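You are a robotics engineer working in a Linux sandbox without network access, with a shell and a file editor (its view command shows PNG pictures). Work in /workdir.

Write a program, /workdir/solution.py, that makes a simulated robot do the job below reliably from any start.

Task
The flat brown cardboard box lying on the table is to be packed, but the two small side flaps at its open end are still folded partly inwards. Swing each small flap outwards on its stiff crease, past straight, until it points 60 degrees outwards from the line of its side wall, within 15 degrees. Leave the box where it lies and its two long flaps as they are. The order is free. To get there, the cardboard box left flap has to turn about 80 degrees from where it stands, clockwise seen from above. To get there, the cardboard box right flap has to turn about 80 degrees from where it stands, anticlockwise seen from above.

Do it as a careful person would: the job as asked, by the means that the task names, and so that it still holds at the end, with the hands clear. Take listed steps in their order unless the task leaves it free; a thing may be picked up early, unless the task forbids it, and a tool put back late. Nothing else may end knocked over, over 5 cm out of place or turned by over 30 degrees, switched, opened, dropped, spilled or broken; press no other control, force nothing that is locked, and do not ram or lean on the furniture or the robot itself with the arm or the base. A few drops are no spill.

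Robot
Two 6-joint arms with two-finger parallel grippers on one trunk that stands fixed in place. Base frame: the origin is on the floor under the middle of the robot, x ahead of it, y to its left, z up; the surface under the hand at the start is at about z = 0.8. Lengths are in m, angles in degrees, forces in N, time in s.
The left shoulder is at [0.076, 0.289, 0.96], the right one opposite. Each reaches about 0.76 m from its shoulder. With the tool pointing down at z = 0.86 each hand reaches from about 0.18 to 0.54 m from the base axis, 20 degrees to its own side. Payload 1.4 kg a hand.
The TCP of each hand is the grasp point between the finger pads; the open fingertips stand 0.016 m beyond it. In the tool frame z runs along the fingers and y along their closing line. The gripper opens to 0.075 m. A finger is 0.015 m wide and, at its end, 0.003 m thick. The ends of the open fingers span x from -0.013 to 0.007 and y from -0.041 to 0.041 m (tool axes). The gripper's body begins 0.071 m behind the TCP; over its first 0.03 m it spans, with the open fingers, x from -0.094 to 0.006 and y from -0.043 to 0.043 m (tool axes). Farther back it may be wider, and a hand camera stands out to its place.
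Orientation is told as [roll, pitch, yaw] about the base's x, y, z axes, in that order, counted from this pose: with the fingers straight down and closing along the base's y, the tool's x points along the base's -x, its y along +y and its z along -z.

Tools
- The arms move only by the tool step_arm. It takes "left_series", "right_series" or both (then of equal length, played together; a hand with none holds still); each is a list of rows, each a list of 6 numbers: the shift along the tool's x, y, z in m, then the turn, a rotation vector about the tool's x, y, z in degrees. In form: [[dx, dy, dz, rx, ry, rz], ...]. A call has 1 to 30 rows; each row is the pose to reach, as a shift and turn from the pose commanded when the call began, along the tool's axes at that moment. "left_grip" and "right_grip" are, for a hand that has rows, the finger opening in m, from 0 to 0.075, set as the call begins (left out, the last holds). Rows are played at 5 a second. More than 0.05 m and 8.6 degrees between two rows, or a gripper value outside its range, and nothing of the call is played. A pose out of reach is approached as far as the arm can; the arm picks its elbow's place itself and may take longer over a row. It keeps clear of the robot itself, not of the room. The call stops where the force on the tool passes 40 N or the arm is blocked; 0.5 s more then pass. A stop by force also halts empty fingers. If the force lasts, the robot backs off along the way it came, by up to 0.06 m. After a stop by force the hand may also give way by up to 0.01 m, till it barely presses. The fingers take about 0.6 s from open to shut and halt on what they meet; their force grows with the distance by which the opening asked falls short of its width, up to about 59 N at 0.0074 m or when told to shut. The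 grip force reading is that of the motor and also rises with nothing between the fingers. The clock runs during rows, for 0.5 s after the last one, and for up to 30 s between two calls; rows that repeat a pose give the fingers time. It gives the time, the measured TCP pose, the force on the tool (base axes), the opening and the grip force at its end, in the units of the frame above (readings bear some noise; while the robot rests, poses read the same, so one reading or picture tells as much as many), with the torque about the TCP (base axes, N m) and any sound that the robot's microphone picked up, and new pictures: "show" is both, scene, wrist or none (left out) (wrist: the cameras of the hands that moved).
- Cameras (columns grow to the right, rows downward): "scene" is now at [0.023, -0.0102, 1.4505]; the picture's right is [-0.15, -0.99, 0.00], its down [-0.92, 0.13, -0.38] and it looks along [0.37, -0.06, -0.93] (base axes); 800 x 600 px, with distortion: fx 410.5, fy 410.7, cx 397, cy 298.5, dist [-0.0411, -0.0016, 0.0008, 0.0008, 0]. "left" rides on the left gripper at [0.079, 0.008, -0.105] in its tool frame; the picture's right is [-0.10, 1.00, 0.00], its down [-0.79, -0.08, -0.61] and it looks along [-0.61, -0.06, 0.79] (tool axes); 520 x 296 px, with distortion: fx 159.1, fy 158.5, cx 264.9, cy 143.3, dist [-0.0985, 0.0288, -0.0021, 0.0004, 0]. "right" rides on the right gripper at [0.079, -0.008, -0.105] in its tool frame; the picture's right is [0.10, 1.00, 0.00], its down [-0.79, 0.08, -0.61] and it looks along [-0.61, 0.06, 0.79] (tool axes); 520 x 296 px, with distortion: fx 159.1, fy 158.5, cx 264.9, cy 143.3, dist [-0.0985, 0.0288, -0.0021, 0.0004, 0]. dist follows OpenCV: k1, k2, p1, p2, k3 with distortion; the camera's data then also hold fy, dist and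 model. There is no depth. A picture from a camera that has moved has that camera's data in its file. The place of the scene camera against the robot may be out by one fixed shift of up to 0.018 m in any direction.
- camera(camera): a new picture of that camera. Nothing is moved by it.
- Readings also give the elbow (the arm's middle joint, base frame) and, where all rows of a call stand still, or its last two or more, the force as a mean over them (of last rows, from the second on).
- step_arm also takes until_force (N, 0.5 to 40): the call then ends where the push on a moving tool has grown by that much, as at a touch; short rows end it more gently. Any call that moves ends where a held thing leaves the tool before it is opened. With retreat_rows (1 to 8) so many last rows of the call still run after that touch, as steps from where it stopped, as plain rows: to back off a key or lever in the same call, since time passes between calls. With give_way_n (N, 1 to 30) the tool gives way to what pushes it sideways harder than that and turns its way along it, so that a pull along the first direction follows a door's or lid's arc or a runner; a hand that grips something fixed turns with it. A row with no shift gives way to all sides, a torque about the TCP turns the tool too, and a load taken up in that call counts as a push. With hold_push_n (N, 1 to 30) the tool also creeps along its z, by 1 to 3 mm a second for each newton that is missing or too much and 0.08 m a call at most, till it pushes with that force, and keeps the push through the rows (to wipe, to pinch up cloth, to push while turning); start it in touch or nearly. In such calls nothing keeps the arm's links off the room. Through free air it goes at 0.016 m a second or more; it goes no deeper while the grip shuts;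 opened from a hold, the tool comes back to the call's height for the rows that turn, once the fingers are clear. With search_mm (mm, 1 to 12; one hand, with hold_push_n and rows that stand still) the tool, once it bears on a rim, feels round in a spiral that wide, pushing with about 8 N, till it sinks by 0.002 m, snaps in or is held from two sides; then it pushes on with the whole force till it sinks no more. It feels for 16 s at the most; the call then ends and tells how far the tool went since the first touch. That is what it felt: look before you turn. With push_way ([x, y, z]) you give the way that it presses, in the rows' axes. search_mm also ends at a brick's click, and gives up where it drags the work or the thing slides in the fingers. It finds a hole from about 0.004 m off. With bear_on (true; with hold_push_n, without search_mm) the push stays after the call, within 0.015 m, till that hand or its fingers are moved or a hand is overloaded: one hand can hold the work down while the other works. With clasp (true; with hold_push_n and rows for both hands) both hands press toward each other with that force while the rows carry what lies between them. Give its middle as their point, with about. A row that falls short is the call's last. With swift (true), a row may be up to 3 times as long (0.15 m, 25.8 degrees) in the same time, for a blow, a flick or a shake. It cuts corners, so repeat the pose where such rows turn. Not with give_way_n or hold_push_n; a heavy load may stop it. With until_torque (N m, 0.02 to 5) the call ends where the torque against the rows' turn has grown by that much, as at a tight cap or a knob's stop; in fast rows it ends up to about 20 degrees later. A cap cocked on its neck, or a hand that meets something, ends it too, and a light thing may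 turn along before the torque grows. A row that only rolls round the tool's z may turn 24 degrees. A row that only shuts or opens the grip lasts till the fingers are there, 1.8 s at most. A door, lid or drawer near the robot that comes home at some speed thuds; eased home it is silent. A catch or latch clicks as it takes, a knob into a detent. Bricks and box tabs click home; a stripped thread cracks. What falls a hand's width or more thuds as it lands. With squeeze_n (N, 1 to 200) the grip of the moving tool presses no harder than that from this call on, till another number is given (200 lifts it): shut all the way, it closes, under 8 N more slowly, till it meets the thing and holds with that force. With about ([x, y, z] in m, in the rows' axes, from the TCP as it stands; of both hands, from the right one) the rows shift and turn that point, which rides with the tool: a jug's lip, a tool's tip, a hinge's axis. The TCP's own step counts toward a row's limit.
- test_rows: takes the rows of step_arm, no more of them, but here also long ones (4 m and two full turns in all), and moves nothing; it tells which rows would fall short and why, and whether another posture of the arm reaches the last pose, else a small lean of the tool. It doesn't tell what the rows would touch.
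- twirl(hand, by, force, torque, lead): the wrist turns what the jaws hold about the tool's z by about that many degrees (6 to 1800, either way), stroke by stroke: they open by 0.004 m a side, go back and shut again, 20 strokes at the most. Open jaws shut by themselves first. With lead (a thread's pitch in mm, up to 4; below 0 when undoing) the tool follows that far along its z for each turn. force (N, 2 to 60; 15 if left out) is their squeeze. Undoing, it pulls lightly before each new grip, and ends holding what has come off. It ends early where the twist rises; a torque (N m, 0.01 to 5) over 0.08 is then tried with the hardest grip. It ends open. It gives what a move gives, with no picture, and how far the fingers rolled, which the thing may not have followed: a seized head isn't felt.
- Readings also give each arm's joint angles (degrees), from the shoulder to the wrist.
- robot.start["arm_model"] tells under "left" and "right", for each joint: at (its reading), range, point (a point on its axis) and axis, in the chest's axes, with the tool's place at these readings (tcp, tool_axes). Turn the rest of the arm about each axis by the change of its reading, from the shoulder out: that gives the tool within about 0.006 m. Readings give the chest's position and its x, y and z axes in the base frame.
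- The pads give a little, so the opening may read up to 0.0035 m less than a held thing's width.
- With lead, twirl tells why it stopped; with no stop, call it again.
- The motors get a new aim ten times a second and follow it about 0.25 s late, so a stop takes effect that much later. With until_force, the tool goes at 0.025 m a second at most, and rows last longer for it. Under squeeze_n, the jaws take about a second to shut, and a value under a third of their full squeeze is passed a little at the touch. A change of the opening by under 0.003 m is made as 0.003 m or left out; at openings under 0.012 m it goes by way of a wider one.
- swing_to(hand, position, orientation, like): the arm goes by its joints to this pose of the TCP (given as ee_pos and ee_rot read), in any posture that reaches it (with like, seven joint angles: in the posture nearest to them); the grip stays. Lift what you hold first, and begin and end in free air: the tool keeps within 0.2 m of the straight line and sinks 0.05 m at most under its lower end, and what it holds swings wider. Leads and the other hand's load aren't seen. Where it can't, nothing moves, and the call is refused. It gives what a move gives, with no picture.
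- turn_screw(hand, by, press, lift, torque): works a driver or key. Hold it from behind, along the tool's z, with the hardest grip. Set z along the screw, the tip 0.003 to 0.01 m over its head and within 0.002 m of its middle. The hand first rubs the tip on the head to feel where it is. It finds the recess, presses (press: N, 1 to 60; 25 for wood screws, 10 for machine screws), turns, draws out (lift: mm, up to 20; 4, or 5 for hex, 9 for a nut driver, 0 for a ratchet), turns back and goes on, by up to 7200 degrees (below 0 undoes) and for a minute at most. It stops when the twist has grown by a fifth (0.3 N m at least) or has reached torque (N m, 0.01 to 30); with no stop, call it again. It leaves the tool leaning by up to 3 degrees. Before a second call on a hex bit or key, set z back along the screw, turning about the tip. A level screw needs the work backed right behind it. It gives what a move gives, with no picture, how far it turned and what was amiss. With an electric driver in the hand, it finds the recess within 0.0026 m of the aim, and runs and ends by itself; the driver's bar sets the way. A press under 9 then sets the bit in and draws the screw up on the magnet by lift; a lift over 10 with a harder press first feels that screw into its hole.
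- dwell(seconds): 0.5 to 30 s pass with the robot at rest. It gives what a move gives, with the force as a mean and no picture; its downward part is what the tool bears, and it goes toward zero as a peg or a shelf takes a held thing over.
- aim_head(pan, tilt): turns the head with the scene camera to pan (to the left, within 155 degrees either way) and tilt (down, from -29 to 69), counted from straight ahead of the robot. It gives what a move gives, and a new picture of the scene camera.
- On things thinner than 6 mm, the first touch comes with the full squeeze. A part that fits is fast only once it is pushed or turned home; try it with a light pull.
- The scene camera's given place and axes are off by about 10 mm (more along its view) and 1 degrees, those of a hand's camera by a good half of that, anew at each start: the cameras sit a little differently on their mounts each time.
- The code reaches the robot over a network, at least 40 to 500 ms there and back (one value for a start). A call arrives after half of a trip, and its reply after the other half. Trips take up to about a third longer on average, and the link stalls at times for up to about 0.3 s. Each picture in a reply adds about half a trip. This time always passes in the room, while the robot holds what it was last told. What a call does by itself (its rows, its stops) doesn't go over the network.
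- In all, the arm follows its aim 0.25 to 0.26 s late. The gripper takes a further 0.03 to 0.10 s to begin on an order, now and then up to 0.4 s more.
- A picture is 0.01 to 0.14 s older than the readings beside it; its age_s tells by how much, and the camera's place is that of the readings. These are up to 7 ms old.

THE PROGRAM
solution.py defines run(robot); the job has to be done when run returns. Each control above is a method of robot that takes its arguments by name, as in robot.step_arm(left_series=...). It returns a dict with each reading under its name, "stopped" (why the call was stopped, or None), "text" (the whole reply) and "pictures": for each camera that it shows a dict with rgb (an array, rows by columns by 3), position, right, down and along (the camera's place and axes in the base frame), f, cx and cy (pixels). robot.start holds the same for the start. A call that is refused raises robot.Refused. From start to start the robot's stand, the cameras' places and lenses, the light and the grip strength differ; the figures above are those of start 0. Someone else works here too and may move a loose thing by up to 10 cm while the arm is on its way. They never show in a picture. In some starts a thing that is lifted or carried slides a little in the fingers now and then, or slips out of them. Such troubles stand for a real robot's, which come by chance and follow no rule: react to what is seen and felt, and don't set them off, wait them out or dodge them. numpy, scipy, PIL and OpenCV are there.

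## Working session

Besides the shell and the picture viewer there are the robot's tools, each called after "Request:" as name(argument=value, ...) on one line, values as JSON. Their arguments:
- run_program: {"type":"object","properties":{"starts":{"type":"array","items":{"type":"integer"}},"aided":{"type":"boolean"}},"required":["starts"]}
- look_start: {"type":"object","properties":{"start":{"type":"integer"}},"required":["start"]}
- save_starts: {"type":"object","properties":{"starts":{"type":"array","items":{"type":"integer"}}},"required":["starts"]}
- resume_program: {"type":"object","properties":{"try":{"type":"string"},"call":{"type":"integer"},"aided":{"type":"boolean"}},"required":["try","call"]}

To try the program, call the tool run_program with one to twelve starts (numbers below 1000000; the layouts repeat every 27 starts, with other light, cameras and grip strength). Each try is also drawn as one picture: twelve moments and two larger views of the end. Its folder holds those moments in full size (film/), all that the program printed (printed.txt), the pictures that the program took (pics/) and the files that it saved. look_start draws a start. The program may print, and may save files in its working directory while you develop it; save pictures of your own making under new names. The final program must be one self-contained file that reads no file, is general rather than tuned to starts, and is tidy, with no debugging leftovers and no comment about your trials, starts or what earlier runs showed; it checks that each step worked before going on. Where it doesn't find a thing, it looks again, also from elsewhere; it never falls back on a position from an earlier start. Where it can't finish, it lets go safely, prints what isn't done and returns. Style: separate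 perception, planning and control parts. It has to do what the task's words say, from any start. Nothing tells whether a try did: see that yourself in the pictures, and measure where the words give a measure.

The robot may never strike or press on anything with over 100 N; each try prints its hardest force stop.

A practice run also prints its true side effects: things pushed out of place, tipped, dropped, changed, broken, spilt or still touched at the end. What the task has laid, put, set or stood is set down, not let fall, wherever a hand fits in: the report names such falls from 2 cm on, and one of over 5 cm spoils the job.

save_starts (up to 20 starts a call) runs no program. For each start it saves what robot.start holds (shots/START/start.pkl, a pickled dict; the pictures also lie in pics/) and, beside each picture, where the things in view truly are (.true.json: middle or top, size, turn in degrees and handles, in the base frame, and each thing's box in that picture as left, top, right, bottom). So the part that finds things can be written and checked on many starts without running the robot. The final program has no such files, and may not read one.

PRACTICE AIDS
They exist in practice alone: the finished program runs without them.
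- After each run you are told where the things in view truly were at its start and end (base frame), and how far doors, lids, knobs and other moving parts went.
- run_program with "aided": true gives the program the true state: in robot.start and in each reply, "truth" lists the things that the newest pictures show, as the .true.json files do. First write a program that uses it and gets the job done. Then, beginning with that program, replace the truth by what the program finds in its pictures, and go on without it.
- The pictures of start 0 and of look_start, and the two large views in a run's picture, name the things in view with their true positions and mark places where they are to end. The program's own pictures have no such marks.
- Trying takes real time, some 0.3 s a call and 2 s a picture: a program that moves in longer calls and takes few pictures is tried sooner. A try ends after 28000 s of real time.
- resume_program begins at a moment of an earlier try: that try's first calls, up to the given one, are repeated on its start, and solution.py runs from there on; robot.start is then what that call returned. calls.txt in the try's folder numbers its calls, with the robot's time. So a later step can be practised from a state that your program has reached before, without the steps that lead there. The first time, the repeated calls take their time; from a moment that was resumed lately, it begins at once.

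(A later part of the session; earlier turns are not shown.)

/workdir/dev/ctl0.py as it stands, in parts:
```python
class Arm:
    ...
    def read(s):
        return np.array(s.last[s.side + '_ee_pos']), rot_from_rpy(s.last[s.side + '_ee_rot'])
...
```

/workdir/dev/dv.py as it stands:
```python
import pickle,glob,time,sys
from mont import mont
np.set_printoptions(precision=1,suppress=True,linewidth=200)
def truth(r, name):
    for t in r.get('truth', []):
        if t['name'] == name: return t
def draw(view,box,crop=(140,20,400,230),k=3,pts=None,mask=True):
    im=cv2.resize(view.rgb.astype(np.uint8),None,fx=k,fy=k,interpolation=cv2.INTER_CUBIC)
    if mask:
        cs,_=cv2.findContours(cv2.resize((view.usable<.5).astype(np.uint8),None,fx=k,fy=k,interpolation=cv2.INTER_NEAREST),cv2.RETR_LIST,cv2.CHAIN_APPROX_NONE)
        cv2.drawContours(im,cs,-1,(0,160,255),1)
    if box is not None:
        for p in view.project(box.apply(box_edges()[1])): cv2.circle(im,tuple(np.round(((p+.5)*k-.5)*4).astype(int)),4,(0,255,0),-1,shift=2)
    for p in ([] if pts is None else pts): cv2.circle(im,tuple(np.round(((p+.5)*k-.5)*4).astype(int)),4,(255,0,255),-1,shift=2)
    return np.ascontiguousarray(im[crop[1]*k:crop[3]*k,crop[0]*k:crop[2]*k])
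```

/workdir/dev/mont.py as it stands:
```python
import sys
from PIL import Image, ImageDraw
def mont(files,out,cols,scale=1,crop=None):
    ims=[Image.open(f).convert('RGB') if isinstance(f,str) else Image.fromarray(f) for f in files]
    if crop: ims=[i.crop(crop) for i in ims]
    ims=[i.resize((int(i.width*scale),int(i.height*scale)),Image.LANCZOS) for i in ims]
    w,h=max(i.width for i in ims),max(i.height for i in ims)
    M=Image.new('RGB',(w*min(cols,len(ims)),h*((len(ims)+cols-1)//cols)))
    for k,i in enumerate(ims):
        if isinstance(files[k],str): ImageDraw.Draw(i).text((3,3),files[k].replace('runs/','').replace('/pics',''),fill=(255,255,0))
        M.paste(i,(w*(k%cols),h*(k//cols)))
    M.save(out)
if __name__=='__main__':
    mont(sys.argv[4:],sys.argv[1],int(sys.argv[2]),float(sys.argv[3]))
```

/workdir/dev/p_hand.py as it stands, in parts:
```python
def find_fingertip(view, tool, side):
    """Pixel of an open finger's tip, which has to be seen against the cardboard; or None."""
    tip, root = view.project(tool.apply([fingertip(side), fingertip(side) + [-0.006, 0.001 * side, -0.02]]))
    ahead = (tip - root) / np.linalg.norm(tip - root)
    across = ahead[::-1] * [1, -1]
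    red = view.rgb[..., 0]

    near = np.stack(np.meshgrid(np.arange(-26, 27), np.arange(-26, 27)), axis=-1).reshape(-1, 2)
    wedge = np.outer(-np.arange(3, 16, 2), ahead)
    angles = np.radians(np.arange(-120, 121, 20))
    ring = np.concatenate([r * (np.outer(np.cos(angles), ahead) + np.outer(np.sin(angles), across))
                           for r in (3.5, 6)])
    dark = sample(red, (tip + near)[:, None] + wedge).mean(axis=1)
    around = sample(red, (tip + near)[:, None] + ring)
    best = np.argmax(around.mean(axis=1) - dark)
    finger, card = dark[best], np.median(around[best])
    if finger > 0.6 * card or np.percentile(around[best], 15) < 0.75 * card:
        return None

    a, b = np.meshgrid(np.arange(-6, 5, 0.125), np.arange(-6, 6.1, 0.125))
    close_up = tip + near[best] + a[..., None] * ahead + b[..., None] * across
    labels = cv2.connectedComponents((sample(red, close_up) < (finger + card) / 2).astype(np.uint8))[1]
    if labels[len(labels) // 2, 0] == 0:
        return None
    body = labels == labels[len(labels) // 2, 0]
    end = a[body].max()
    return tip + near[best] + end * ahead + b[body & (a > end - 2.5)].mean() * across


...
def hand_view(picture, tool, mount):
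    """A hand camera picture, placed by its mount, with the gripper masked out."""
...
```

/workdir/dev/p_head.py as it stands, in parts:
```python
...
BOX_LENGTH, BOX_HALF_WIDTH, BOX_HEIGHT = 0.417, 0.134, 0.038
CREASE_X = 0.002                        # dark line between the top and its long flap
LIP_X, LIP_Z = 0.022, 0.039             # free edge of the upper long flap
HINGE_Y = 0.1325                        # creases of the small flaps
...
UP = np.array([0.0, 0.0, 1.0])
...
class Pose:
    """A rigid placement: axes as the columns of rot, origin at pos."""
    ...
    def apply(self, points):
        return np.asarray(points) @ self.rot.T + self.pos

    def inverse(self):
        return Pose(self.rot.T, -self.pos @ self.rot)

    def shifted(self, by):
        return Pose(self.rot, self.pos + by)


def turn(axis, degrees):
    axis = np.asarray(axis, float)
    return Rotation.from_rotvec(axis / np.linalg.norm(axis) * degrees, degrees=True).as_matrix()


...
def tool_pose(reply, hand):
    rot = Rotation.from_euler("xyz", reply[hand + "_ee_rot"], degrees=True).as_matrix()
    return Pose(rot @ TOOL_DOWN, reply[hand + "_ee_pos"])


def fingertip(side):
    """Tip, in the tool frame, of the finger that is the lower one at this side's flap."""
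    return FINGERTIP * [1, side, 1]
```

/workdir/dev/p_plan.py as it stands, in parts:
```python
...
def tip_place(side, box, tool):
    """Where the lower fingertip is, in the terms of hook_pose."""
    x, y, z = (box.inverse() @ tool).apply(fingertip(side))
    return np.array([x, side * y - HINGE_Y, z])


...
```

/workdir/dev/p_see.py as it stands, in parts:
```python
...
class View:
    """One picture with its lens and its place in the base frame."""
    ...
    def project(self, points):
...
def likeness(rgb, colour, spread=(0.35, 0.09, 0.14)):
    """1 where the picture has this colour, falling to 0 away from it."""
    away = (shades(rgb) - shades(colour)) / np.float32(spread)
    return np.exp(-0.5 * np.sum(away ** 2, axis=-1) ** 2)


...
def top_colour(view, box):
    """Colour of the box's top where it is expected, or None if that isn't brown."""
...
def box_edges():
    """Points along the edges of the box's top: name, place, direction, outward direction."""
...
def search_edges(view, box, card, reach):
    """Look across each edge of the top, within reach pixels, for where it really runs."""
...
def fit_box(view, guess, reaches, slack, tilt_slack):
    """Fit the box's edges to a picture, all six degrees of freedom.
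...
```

View /tmp/m_007_start2.png

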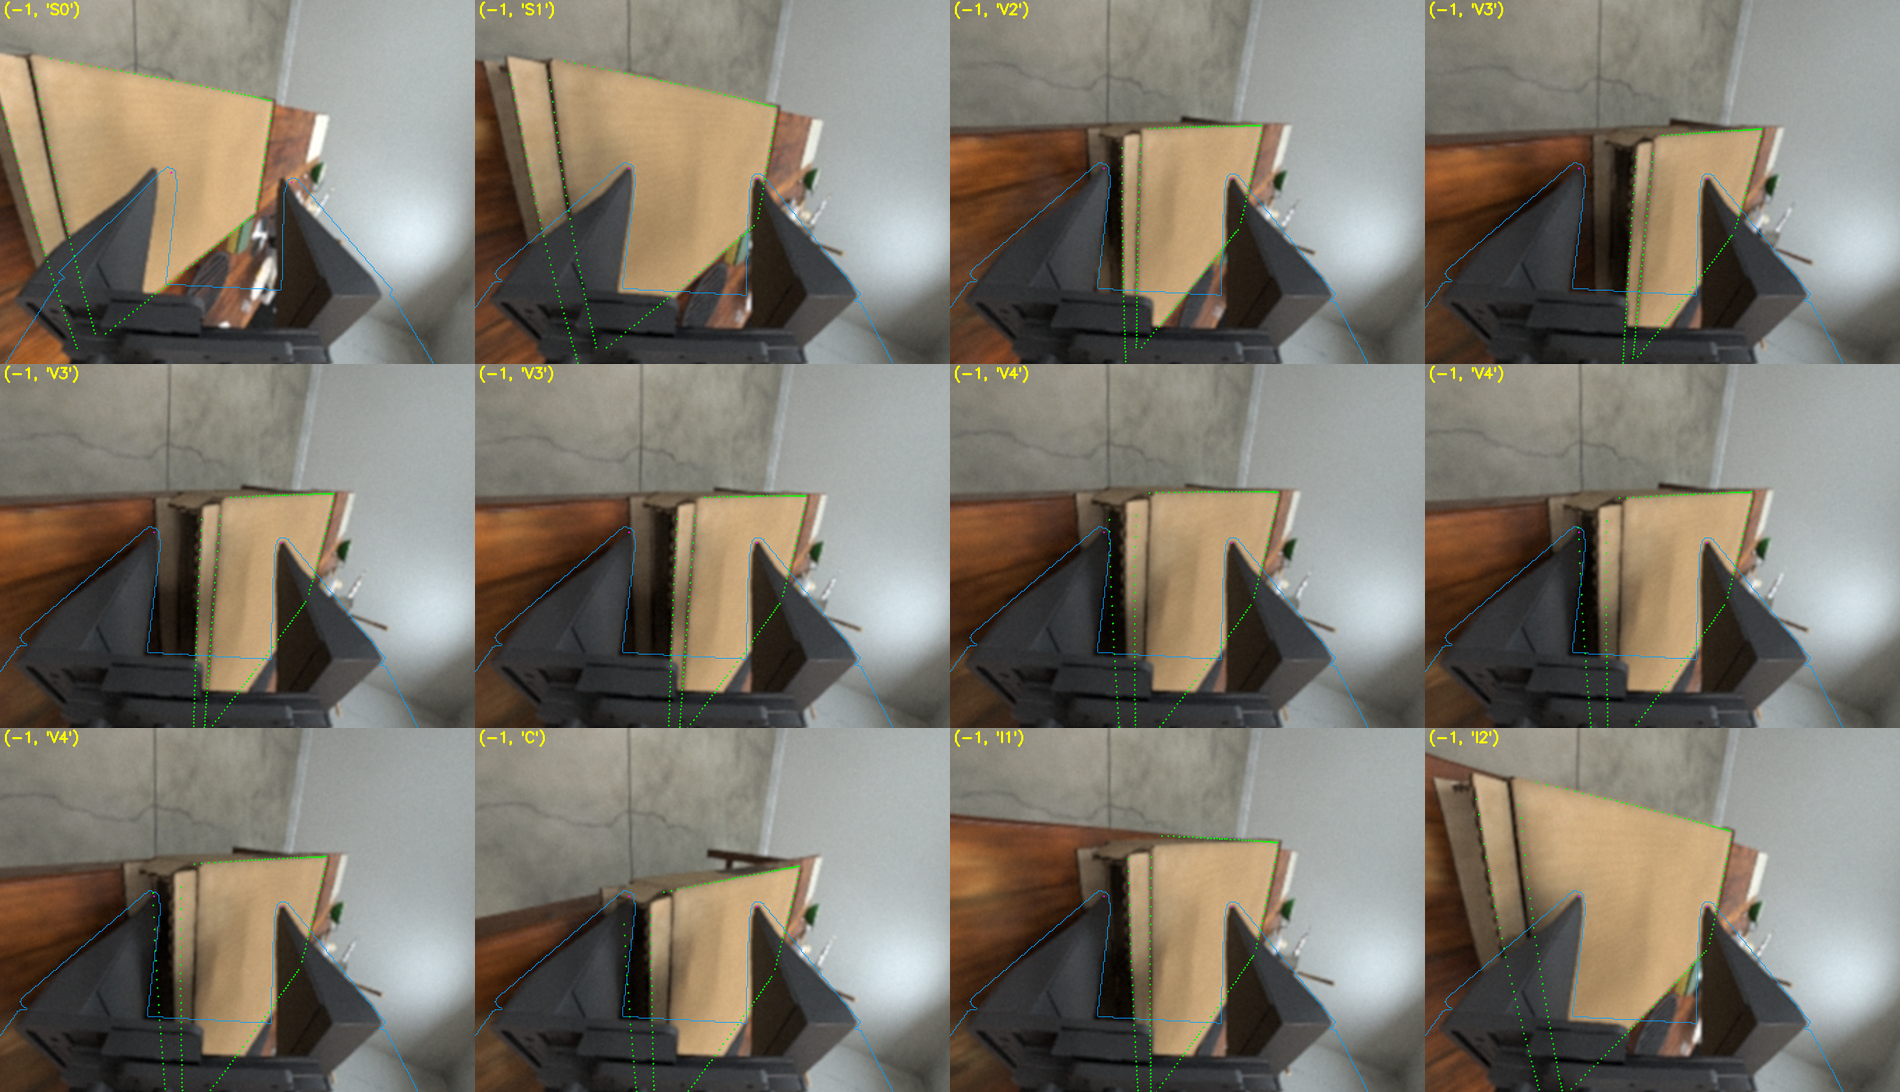

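```bash
cd /workdir/dev; cat > t9.py <<'EOF'
exec(open('p_head.py').read()); exec(open('p_see.py').read()); exec(open('p_hand.py').read()); exec(open('p_plan.py').read()); exec(open('dv.py').read())
for d in sys.argv[1:]:
    L=pickle.load(open(f'../runs/{d}/log.pkl','rb'))
    print(d)
    for tag,r,kw in L[:14]:
        fl={t['name'].split()[2]:t for t in r.get('truth',[]) if 'flap' in t['name']}
        if 'box' in kw:
            box=Pose(*kw['box']); s=tag[0]; T=tool_pose(r,'right'); m=Pose(*kw['mount'])
            b=fl['back']; p=np.array(b['pivot']); ax=np.array(b['axis']); yaw=np.degrees(np.arctan2(ax[1],ax[0]))+90
            tb=Pose(turn(UP,yaw),[p[0],p[1],.8])
            print(tag[1], 'est',tip_place(s,box,T)*1e3,'read-vs-true box',tip_place(s,tb,T)*1e3, p*1e3, b['now'], fl['front']['now'], fl['left']['now'])
EOF
python t9.py 007_start1 007_start2 007_start3; ls ../runs/007_start2/ ../runs/007_start2/pics | head -20; python -c "
import pickle
L=pickle.load(open('../runs/007_start2/log.pkl','rb'))
print([t for t in L[5][1]['truth'] if t['name']=='cardboard box']); print(L[5][1]['pictures']['right'].keys())"
```

```text
007_start1
S0 est [-12.7 -83.1 111.8] read-vs-true box [-26.  -81.4 108.5] [486.  48. 836.] 4.0 -0.9 -20.0
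S1 est [-29.9 -63.   77.2] read-vs-true box [-42.7 -61.4  77.6] [486.  48. 836.] 4.0 -0.9 -20.0
V2 est [ 40.4 -20.3  60.3] read-vs-true box [ 28.4 -17.7  57.1] [486.  48. 836.] 4.0 -0.9 -20.0
V3 est [ 47.6 -20.   26.9] read-vs-true box [ 26.  -18.6  18.2] [486.  48. 836.] 4.0 -0.9 -20.0
V3 est [ 47.8 -18.5  17.8] read-vs-true box [ 18.4 -19.3   5.4] [486.  48. 836.] 4.0 -0.9 -20.0
V3 est [ 40.2 -17.9  17.1] read-vs-true box [  9.5 -20.4   3.8] [486.  48. 836.] 4.0 1.5 -20.0
V4 est [ 10.6 -20.4  21.6] read-vs-true box [-16.6 -21.4   8.4] [488.  51. 836.] 4.0 1.8 -20.0
V4 est [  8.9 -20.9  20. ] read-vs-true box [-17.8 -19.2   7. ] [489.  51. 836.] 3.9 1.7 -20.0
V4 est [  7.2 -20.6  19.1] read-vs-true box [-18.2 -19.5   7. ] [489.  53. 836.] 3.9 1.7 -20.0
C est [ 9.8 -7.4 19.5] read-vs-true box [-16.8  -6.7   7.8] [484.  61. 836.] 3.8 1.7 -20.0
I1 est [ 41.  -36.2  16.9] read-vs-true box [ -4.8 -37.8   6. ] [484.  43. 836.] 3.7 1.8 -20.0
007_start2
S0 est [-30.5 -59.7 124.2] read-vs-true box [-32.8 -67.5 106.9] [451.  13. 836.] 4.0 -0.9 -20.0
S1 est [-15.  -57.9  91.2] read-vs-true box [-29.5 -67.2  62.8] [451.  13. 836.] 4.0 -0.9 -20.0
V2 est [ 45.1 -18.7  47.2] read-vs-true box [ 30.2 -30.4  27. ] [451.  13. 836.] 4.0 -0.9 -20.0
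V3 est [ 51.  -17.4  19.6] read-vs-true box [ 27.9 -32.2  -4.8] [451.  13. 836.] 4.0 -0.9 -20.0
V3 est [ 41.  -19.5  18.7] read-vs-true box [ 15.6 -34.1  -7.7] [451.  13. 836.] 4.0 1.0 -20.0
V3 est [ 41.5 -19.9  18.8] read-vs-true box [ 15.8 -34.5  -7.2] [452.  15. 836.] 4.0 1.8 -20.0
V4 est [ 10.7 -22.6  20.4] read-vs-true box [ -3.1 -33.9  -6.3] [461.  24. 836.] 3.8 1.5 -20.0
V4 est [  6.7 -19.7  20.1] read-vs-true box [ -6.3 -32.5  -7. ] [460.  25. 836.] 3.8 1.3 -20.0
V4 est [  5.8 -18.9  19.6] read-vs-true box [ -5.8 -31.9  -7.6] [460.  26. 836.] 3.8 1.3 -20.0
C est [ 4.8 -2.2 22. ] read-vs-true box [ -4.3 -17.7  -6.9] [454.  32. 836.] 3.7 1.4 -20.0
I1 est [ 24.8 -33.5  21. ] read-vs-true box [ -0.1 -42.4  -5.8] [456.   2. 836.] 3.6 1.8 -20.0
007_start3
S0 est [-36.9 -44.1 109. ] read-vs-true box [-42.  -36.1 109.8] [416. -23. 836.] 4.0 -0.9 -20.0
S1 est [-32.5 -55.7  80. ] read-vs-true box [-37.  -51.1  82.7] [416. -23. 836.] 4.0 -0.9 -20.0
V2 est [ 45.9 -23.6  59.5] read-vs-true box [ 39.  -15.7  56. ] [416. -23. 836.] 4.0 -0.9 -20.0
V3 est [ 47.6 -21.5  24.3] read-vs-true box [ 30.1 -14.3  15.4] [416. -23. 836.] 4.0 -0.9 -20.0
V3 est [ 44.9 -20.4  16.5] read-vs-true box [ 22.8 -13.7   5.9] [416. -23. 836.] 4.0 -0.9 -20.0
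V3 est [ 36.7 -20.5  18.2] read-vs-true box [ 15.6 -13.6   7.4] [416. -23. 836.] 4.0 -0.9 -20.0
V4 est [  6.9 -19.5  20.2] read-vs-true box [ -9.3 -12.9  10.2] [417. -21. 836.] 4.0 1.7 -20.0
V4 est [  6.2 -17.5  18. ] read-vs-true box [ -9.6 -11.1   8.7] [417. -21. 836.] 4.0 1.7 -20.0
V4 est [  5.4 -17.6  17.4] read-vs-true box [ -9.5 -12.1   9. ] [417. -21. 836.] 4.0 1.7 -20.0
C est [ 8.9 -3.7 19.6] read-vs-true box [-9.1  0.7  9.4] [408. -13. 836.] 3.9 1.7 0.0
I1 est [ 42.6 -38.5  19.2] read-vs-true box [  2.2 -33.4   7.7] [408. -34. 836.] 3.8 1.8 1.3
../runs/007_start2/:
calls.txt
film
film.png
log.pkl
pics
printed.txt
solution.py

../runs/007_start2/pics:
000_left.json
000_left.png
000_right.json
000_right.png
000_scene.json
000_scene.png
004_scene.json
004_scene.png
007_right.json
007_right.png
[{'name': 'cardboard box', 'centre': [0.602, 0.164, 0.819], 'size': [0.268, 0.038, 0.417], 'yaw': -45.0, 'tilt': 90, 'foot_top_z': [0.8, 0.838]}]
dict_keys(['position', 'right', 'down', 'along', 'f', 'cx', 'cy', 'fy', 'dist', 'model', 'age_s', 'rgb'])
```

```bash
cd /workdir/dev; cat > t10.py <<'EOF'
exec(open('p_head.py').read()); exec(open('p_see.py').read()); exec(open('p_hand.py').read()); exec(open('p_plan.py').read()); exec(open('dv.py').read())
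ims=[]
for d in sys.argv[1:]:
    L=pickle.load(open(f'../runs/{d}/log.pkl','rb'))
    E=[e for e in L if 'box' in e[2]]
    for i in (2,3):
        tag,r,kw=E[i]
        T=tool_pose(r,'right'); m=Pose(*kw['mount']); V=hand_view(r['pictures']['right'],T,m)
        prev=Pose(*E[2][2]['box'])
        pts=V.project(prev.apply(box_edges()[1]))
        ims.append(draw(V,Pose(*kw['box']),crop=(200,70,360,190),k=6,pts=pts,mask=False))
mont(ims,'/tmp/m.png',2,1)
EOF
python t10.py 007_start1 007_start3
```

```text
(no output)
```

View /tmp/m.png

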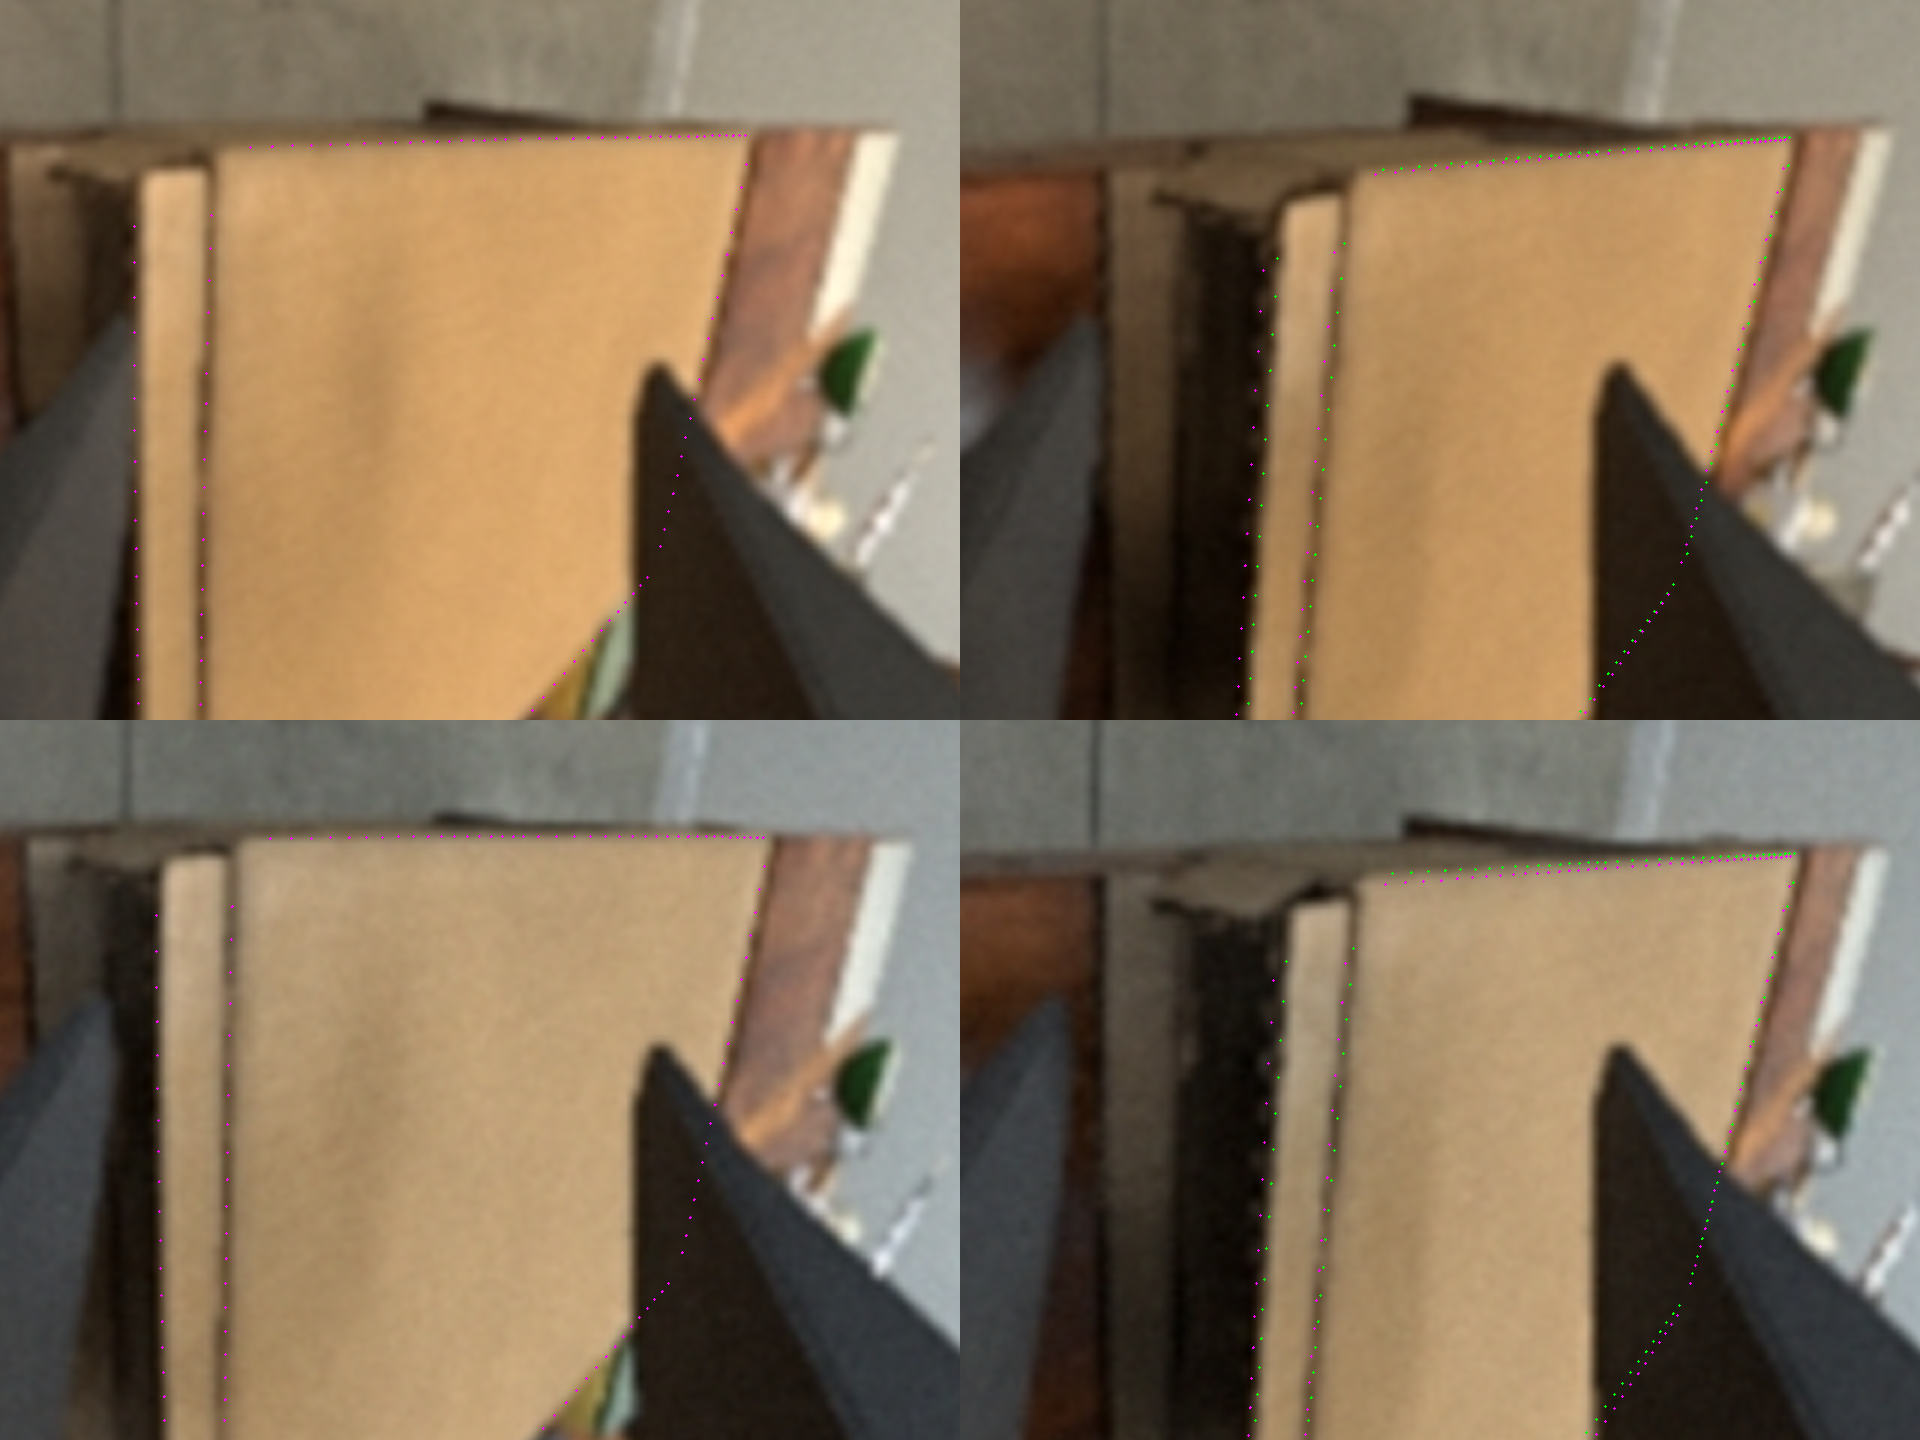

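```bash
cd /workdir/dev; cat > t11.py <<'EOF'
exec(open('p_head.py').read()); exec(open('p_see.py').read()); exec(open('p_hand.py').read()); exec(open('p_plan.py').read()); exec(open('dv.py').read())
def true_box(r):
    b=truth(r,'cardboard box back flap')
    if b is None: return None
    ax=np.array(b['axis']); R=turn(UP,np.degrees(np.arctan2(ax[1],ax[0]))+90)
    return Pose(R,np.r_[b['pivot'][:2],.8]-R@[.005,0,0]), b['now']
out=[]
for d in sorted(glob.glob('../runs/00[4-7]_start*')):
    try: L=pickle.load(open(d+'/log.pkl','rb'))
    except Exception as e: continue
    E=[(e[0],e[1]) for e in L if e[0]!='start' and 'right' in e[1].get('pictures',{}) and e[1]['right_finger_gap']>.07]
    seen={-1:[],1:[]}
    for tag,r in E:
        V=View(r['pictures']['right']); T=tool_pose(r,'right')
        for s in (-1,1):
            p=find_fingertip(V,T,s)
            if p is not None: seen[s].append(p)
    if not seen[1] or not seen[-1]: print(d,'no tips'); continue
    px=[np.median(seen[s],axis=0) for s in (-1,1)]
    tips=np.array([fingertip(-1),fingertip(1)])
    V=View(E[0][1]['pictures']['right']); T=tool_pose(E[0][1],'right')
    f=least_squares(lambda e:(V.project(T.apply(tips-e))-px).ravel(),np.zeros(3),x_scale=.01)
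    mount=(T.inverse()@V.pose).shifted(f.x)
    n=0
    for tag,r in E:
        tb=true_box(r)
        if tb is None or abs(tb[1]-4)>.5: continue
        T=tool_pose(r,'right'); V=hand_view(r['pictures']['right'],T,mount)
        fit=fit_box(V,tb[0],(30,16,8,4,2),.015,3)
        if fit is None or fit.share<.7: continue
        col=top_colour(V,fit.box); card=likeness(cv2.GaussianBlur(V.rgb,(0,0),.7),col); card=cv2.morphologyEx(card,cv2.MORPH_CLOSE,np.ones((7,7),np.uint8))
        names,places,normal,found,good,exp=search_edges(V,fit.box,card,2)
        pic={k:v for k,v in r['pictures']['right'].items()}; pic['rgb']=pic['rgb'][:2,:2]
        out.append(dict(run=d[8:],tag=tag,T=(T.rot,T.pos),mount=(mount.rot,mount.pos),pic=pic,tb=(tb[0].rot,tb[0].pos),box=(fit.box.rot,fit.box.pos),normal=normal,found=found,good=good)); n+=1
    print(d[8:],f.x*1e3,len(seen[-1]),len(seen[1]),n,len(E))
pickle.dump(out,open('/tmp/edges.pkl','wb'))
EOF
time python t11.py
```

```text
../runs/004_start0 no tips
005_start0 [-2.   0.8 -2.3] 15 22 26 30
006_start1 [-2.6  1.3  2.9] 17 18 20 20
006_start2 [-5.1  8.5  4.7] 11 11 18 20
006_start3 [-9.4  3.2  6.1] 15 14 17 20
006_start4 [-4.4 -1.   1.2] 17 16 20 20
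006_start5 [-11.9  -6.3  -3.1] 12 16 19 20
006_start6 [-3.9  2.9 13.2] 15 17 20 20
006_start7 [-5.5  6.1  6.8] 14 17 20 20
006_start8 [-6.4 -0.4  9.8] 15 18 1 20
007_start1 [-2.7  1.3  2.8] 30 34 11 43
007_start2 [-5.   8.7  4.9] 26 25 9 42
007_start3 [-9.1  3.1  5.9] 20 25 10 33
real	0m31.004s
user	0m28.777s
sys	0m2.436s
```

```bash
cd /workdir/dev; cat > t12.py <<'EOF'
exec(open('p_head.py').read()); exec(open('p_see.py').read()); exec(open('p_hand.py').read()); exec(open('p_plan.py').read()); exec(open('dv.py').read())
D=[d for d in pickle.load(open('/tmp/edges.pkl','rb')) if d['run']!='006_start8']
def places_for(c):
    global CREASE_X,LIP_X,LIP_Z,BOX_LENGTH
    CREASE_X,LIP_X,LIP_Z,BOX_LENGTH=np.array([.002,.022,.039,.417])+c[:4]*1e-3
    return box_edges()
names=box_edges()[0]
for d in D:
    V=View(d['pic']); T=Pose(*d['T']); V.pose=T@Pose(*d['mount']); b=Pose(*d['box']); tb=Pose(*d['tb'])
    s=1 if (tb.inverse()@T).rot[2,1]<0 else -1
    d['s']=s
    def f(x):
        pl=places_for(x[6:])[1]; bb=b@Pose(Rotation.from_rotvec(x[3:6],degrees=True).as_matrix(),x[:3]*1e-3)
        m=np.sum((V.project(bb.apply(pl))-d['found'])*d['normal'],1)+x[10]*(names!='crease')
        return np.r_[m,(tip_place(s,bb,T)-tip_place(s,tb,T))*1e3]
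    f0=f(np.zeros(11)); J=np.array([(f(np.eye(11)[i]*.1)-f0)/.1 for i in range(11)]).T
    g=d['good']&(np.abs(f0[:-3])<.7)
    A=J[:-3][g]; 
    P=np.linalg.solve(A[:,:6].T@A[:,:6]+1e-4*np.eye(6),A[:,:6].T)
    d['res0']=f0[:-3][g]-A[:,:6]@P@f0[:-3][g]; d['resJ']=A[:,6:]-A[:,:6]@P@A[:,6:]
    d['off0']=f0[-3:]-J[-3:,:6]@P@f0[:-3][g]; d['offJ']=-J[-3:,:6]@P@A[:,6:]
    d['place']=tip_place(s,tb,T)*1e3; d['n']={k:int((names[g]==k).sum()) for k in ('lip','crease','left','right','end')}
groups={}
for d in D: groups.setdefault((d['run'],d['s']),[]).append(d)
def res(c,w):
    r=[d['res0']+d['resJ']@c for d in D]
    for G in groups.values():
        o=np.array([d['off0']+d['offJ']@c for d in G]); r.append(w*(o-o.mean(0)).ravel())
    return np.concatenate(r)
for w in (0,.1,.3,1):
    c=least_squares(res,np.zeros(5),args=(w,),loss='soft_l1',f_scale=.5).x
    o=np.concatenate([(lambda o:o-o.mean(0))(np.array([d['off0']+d['offJ']@c for d in G])) for G in groups.values()])
    print(w,np.round(c,2).tolist(),'px',res(c,0).std().round(3),'off sd',o.std(0))
    if w==.3: cc=c
for c in (np.zeros(5),cc):
  rows={}
  for G in groups.values():
    o=np.array([d['off0']+d['offJ']@c for d in G]); o-=np.median(o,0)
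    for d,x in zip(G,o): rows.setdefault((d['run'][:3],str(d['tag'])),[]).append(np.r_[d['place'],x,d['n']['left' if d['s']>0 else 'right']])
  for k,v in rows.items():
    v=np.array(v)
    if k[0]=='006': print(k[1],len(v),v.mean(0)[:3].round(0),v.mean(0)[3:],v.std(0)[3:6])
  print()
EOF
python t12.py
```

```text
0 [-9.35, -10.48, 0.15, 14.22, 0.23] px 0.174 off sd [6.1 1.5 3.3]
0.1 [2.41, 1.58, 0.51, 1.82, 0.13] px 0.174 off sd [5.4 1.6 3.2]
0.3 [3.58, 2.56, 0.37, -0.13, 0.05] px 0.175 off sd [5.2 1.6 3.1]
1 [3.05, 1.84, 0.23, -1.52, -0.0] px 0.177 off sd [5.1 1.6 3.1]
(-1, 'V1') 7 [ 59. -26.  88.] [-13.6   0.6  -8.8  19.4] [5.4 0.7 4.4]
(-1, 'V2') 7 [ 46. -26.  27.] [-1.3  0.2  0.2  2.6] [3.5 0.7 3.5]
(-1, 'V3') 7 [ 40. -26.   7.] [5.6 0.4 2.9 0. ] [6.  1.2 3.8]
(-1, 'V4') 6 [19. -1.  8.] [ 0.7  0.5 -8.2  0. ] [ 6.6  3.4 11.5]
(-1, 'I1') 14 [ 50. -61.   5.] [ 6.5 -1.9  3.5  0.6] [8.7 2.8 6.4]
(-1, 'I2') 14 [  6. -66.  65.] [-13.6  -0.   -8.8  15.5] [6.4 1.9 5. ]
(-1, 'I3') 14 [ 48. -26.  21.] [0.5 0.4 0.7 1.2] [1.1 1.  0.9]
(1, 'V1') 7 [ 72. -14. 100.] [-8.2 -3.1 -4.5 18.9] [3.8 1.2 5.1]
(1, 'V2') 7 [ 57. -14.  40.] [-0.7  0.5  1.1  3.3] [1.4 1.1 2. ]
(1, 'V3') 7 [ 49. -19.   9.] [3.1 2.  1.  0.7] [3.  0.8 2.2]
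(1, 'V4') 7 [19. 12.  9.] [ 4.2  3.1 -1.1  0. ] [8.1 2.4 2.5]
(1, 'I1') 11 [ 50. -41.   8.] [ 3.7 -0.2  0.7  1.9] [3.5 0.5 2.6]
(1, 'I2') 13 [  6. -43.  66.] [-8.8 -0.9 -4.8 10.2] [3.6 0.7 4.9]
(1, 'I3') 13 [50. -5. 18.] [1.  0.3 1.2 0.8] [2.3 1.1 1.8]

(-1, 'V1') 7 [ 59. -26.  88.] [-1.5  0.6 -0.8 19.4] [2.  0.6 1.8]
(-1, 'V2') 7 [ 46. -26.  27.] [ 1.6 -0.3  1.3  2.6] [3.4 0.2 2.8]
(-1, 'V3') 7 [ 40. -26.   7.] [ 3.2 -0.5  1.8  0. ] [2.8 0.5 1.8]
(-1, 'V4') 6 [19. -1.  8.] [ 6.3 -1.  -3.2  0. ] [5.  2.1 5.3]
(-1, 'I1') 14 [ 50. -61.   5.] [2.5 2.1 2.2 0.6] [7.3 2.1 5.2]
(-1, 'I2') 14 [  6. -66.  65.] [-2.2  0.3 -0.6 15.5] [1.8 0.7 1.6]
(-1, 'I3') 14 [ 48. -26.  21.] [-0.5 -0.3 -0.3  1.2] [1.8 0.5 1.1]
(1, 'V1') 7 [ 72. -14. 100.] [ 0.3 -2.2  2.4 18.9] [1.3 0.8 3.1]
(1, 'V2') 7 [ 57. -14.  40.] [-0.7 -0.8 -0.3  3.3] [1.8 0.9 1.6]
(1, 'V3') 7 [ 49. -19.   9.] [-0.3  0.6 -0.5  0.7] [1.  0.6 0.8]
(1, 'V4') 7 [19. 12.  9.] [7.3 0.5 1.7 0. ] [10.7  1.4  2.6]
(1, 'I1') 11 [ 50. -41.   8.] [ 0.8  0.8 -0.2  1.9] [1.  0.4 0.5]
(1, 'I2') 13 [  6. -43.  66.] [-0.5  0.2  1.  10.2] [0.7 0.4 1.2]
(1, 'I3') 13 [50. -5. 18.] [-0.7 -2.  -0.3  0.8] [0.8 0.8 0.7]
```

```bash
cd /workdir/dev; sed -i 's/^CREASE_X = 0.002 /CREASE_X = 0.004 /; s/^LIP_X, LIP_Z = 0.022, 0.039 /LIP_X, LIP_Z = 0.0229, 0.0393 /' p_head.py; grep -n "CREASE_X\|LIP_X" p_head.py; cat > t13.py <<'EOF'
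exec(open('p_head.py').read()); exec(open('p_see.py').read()); exec(open('p_hand.py').read().replace('np.arange(-26, 27)','np.arange(-RG, RG+1)')); exec(open('p_plan.py').read()); exec(open('dv.py').read())
D=pickle.load(open('/tmp/edges.pkl','rb'))
ims=[]
for run in ('007_start1','007_start2','007_start3'):
    mount=Pose(*[d for d in D if d['run']==run][0]['mount'])
    L=pickle.load(open(f'../runs/{run}/log.pkl','rb'))
    r=[e[1] for e in L if e[0]==(-1,'narrow')][0]
    T=tool_pose(r,'right'); V=View(r['pictures']['right']); V.pose=T@mount
    g=r['right_finger_gap']; RG=7
    FINGERTIP=np.array([.005,g/2+.001,.016])
    seen=[find_fingertip(V,T,s) for s in (-1,1)]
    pred=V.project(T.apply([fingertip(-1),fingertip(1)]))
    f=least_squares(lambda e:(V.project(T.apply([[.005+e[0],e[1]-e[2],.016],[.005+e[0],e[1]+e[2],.016]]))-seen).ravel(),np.zeros(3),x_scale=.01)
    print(run,g,L[3][1]['right_finger_gap'],np.round(f.x*1e3,2).tolist(),'delta',(f.x[2]-g/2)*1e3)
    ims.append(draw(V,None,crop=(220,90,320,170),k=6,pts=list(pred)+seen,mask=False))
mont(ims,'/tmp/m.png',3,1)
EOF
python t13.py
```

```text
21:CREASE_X = 0.004                        # dark line between the top and its long flap
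22:LIP_X, LIP_Z = 0.0229, 0.0393             # free edge of the upper long flap
007_start1 0.0203 0.075 [-0.05, 0.14, 11.66] delta 1.510473794044908
007_start2 0.0198 0.075 [0.14, -0.08, 11.48] delta 1.578927972329296
007_start3 0.0201 0.075 [0.01, 0.03, 11.62] delta 1.5690509300694717
```

View /tmp/m.png

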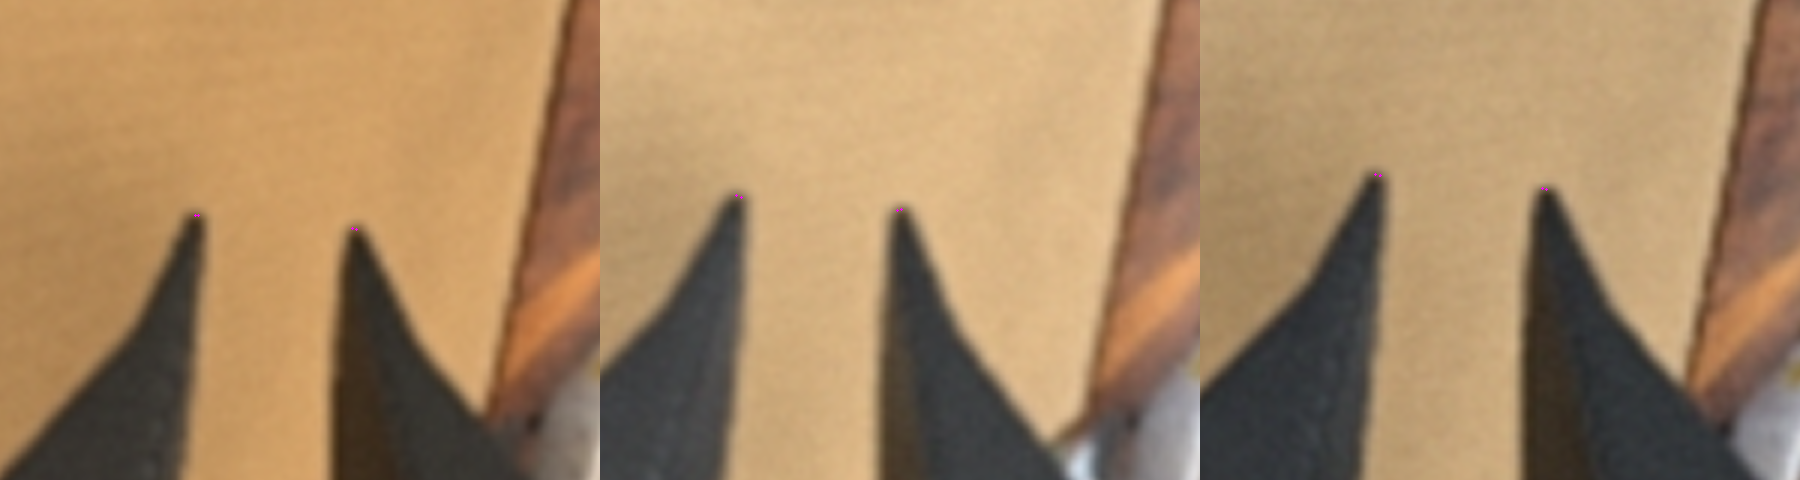

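```bash
cd /workdir/dev; cat t7.py; grep -n "class Kin" -A32 base.py
```

```text
for f in ('p_head','p_plan'): exec(open(f+'.py').read())
exec(open('base.py').read())
np.set_printoptions(precision=3,suppress=True,linewidth=200)
s=pickle.load(open('../shots/0/start.pkl','rb')); K=Kin(s,'right')
for sh in (0,.071):
  box=Pose(turn(UP,225),[.4195+sh,-.0195+sh,.8])
  q=None
  P=[PARKED['right'],box@transit_pose()]+[box@hook_pose(-1,p) for p in [(.02,-.06,.14),(-.03,-.06,.075),(.04,-.055,.016),(.005,.016,.016),(.05,-.04,.14)]]+[box@transit_pose()]+[box@hook_pose(1,p) for p in [(.02,-.06,.14),(-.03,-.06,.075),(.04,-.055,.016),(.005,.016,.016)]]
  for p in P:
    q,e=K.ik(p.pos,p.rot,q); print(q.round(),round(e,4))
14:class Kin:
15-    def __init__(s, start, side):
16-        m = start['arm_model'][side]
17-        s.idx = [0,1,3,4,5,6]
18-        s.at = np.array(m['at'])[s.idx]; s.rng = np.array(m['range'])[s.idx]
19-        ch = np.array(start['chest position'])
20-        s.pt = np.array(m['point'])[s.idx] + ch; s.ax = np.array(m['axis'])[s.idx]
21-        s.tcp = np.array(m['tcp']) + ch; s.R = Rot.from_matrix(np.array(m['tool_axes']).T).as_matrix()
22-    def fk(s, q, pts=False):
23-        R = np.eye(3); t = np.zeros(3); P=[]
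24-        for i in range(6):
25-            P.append(R @ s.pt[i] + t)
26-            Ri = turn(s.ax[i], q[i] - s.at[i])
27-            t = t + R @ (s.pt[i] - Ri @ s.pt[i]); R = R @ Ri
28-        if pts: return R @ s.tcp + t, R @ s.R, np.array(P)
29-        return R @ s.tcp + t, R @ s.R
30-    def ik(s, p, R, q0=None):
31-        def res(q):
32-            pp, RR = s.fk(q)
33-            return np.r_[pp - p, 0.2 * Rot.from_matrix(RR @ R.T).as_rotvec()]
34-        best=None
35-        for q in ([s.at] if q0 is None else [q0]) + [np.r_[s.at[:3],0,90,x] for x in (-80,80)]:
36-            r = least_squares(res, np.clip(q, s.rng[:,0]+.1, s.rng[:,1]-.1), bounds=(s.rng[:,0], s.rng[:,1]),x_scale=50)
37-            e=np.linalg.norm(r.fun)
38-            if best is None or e<best[1]: best=(r.x,e)
39-            if e<1e-4: break
40-        return best
41-def tool_rot(heading, pitch, roll):
42-    """heading: azimuth of tool z; pitch: below level; roll 0: camera beneath, +90: camera on the left"""
43-    z = np.array([np.cos(np.radians(heading))*np.cos(np.radians(pitch)), np.sin(np.radians(heading))*np.cos(np.radians(pitch)), -np.sin(np.radians(pitch))])
44-    y = np.array([-np.sin(np.radians(heading)), np.cos(np.radians(heading)), 0])
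45-    x = np.cross(y, z)
46-    R = np.c_[x, y, z]
```

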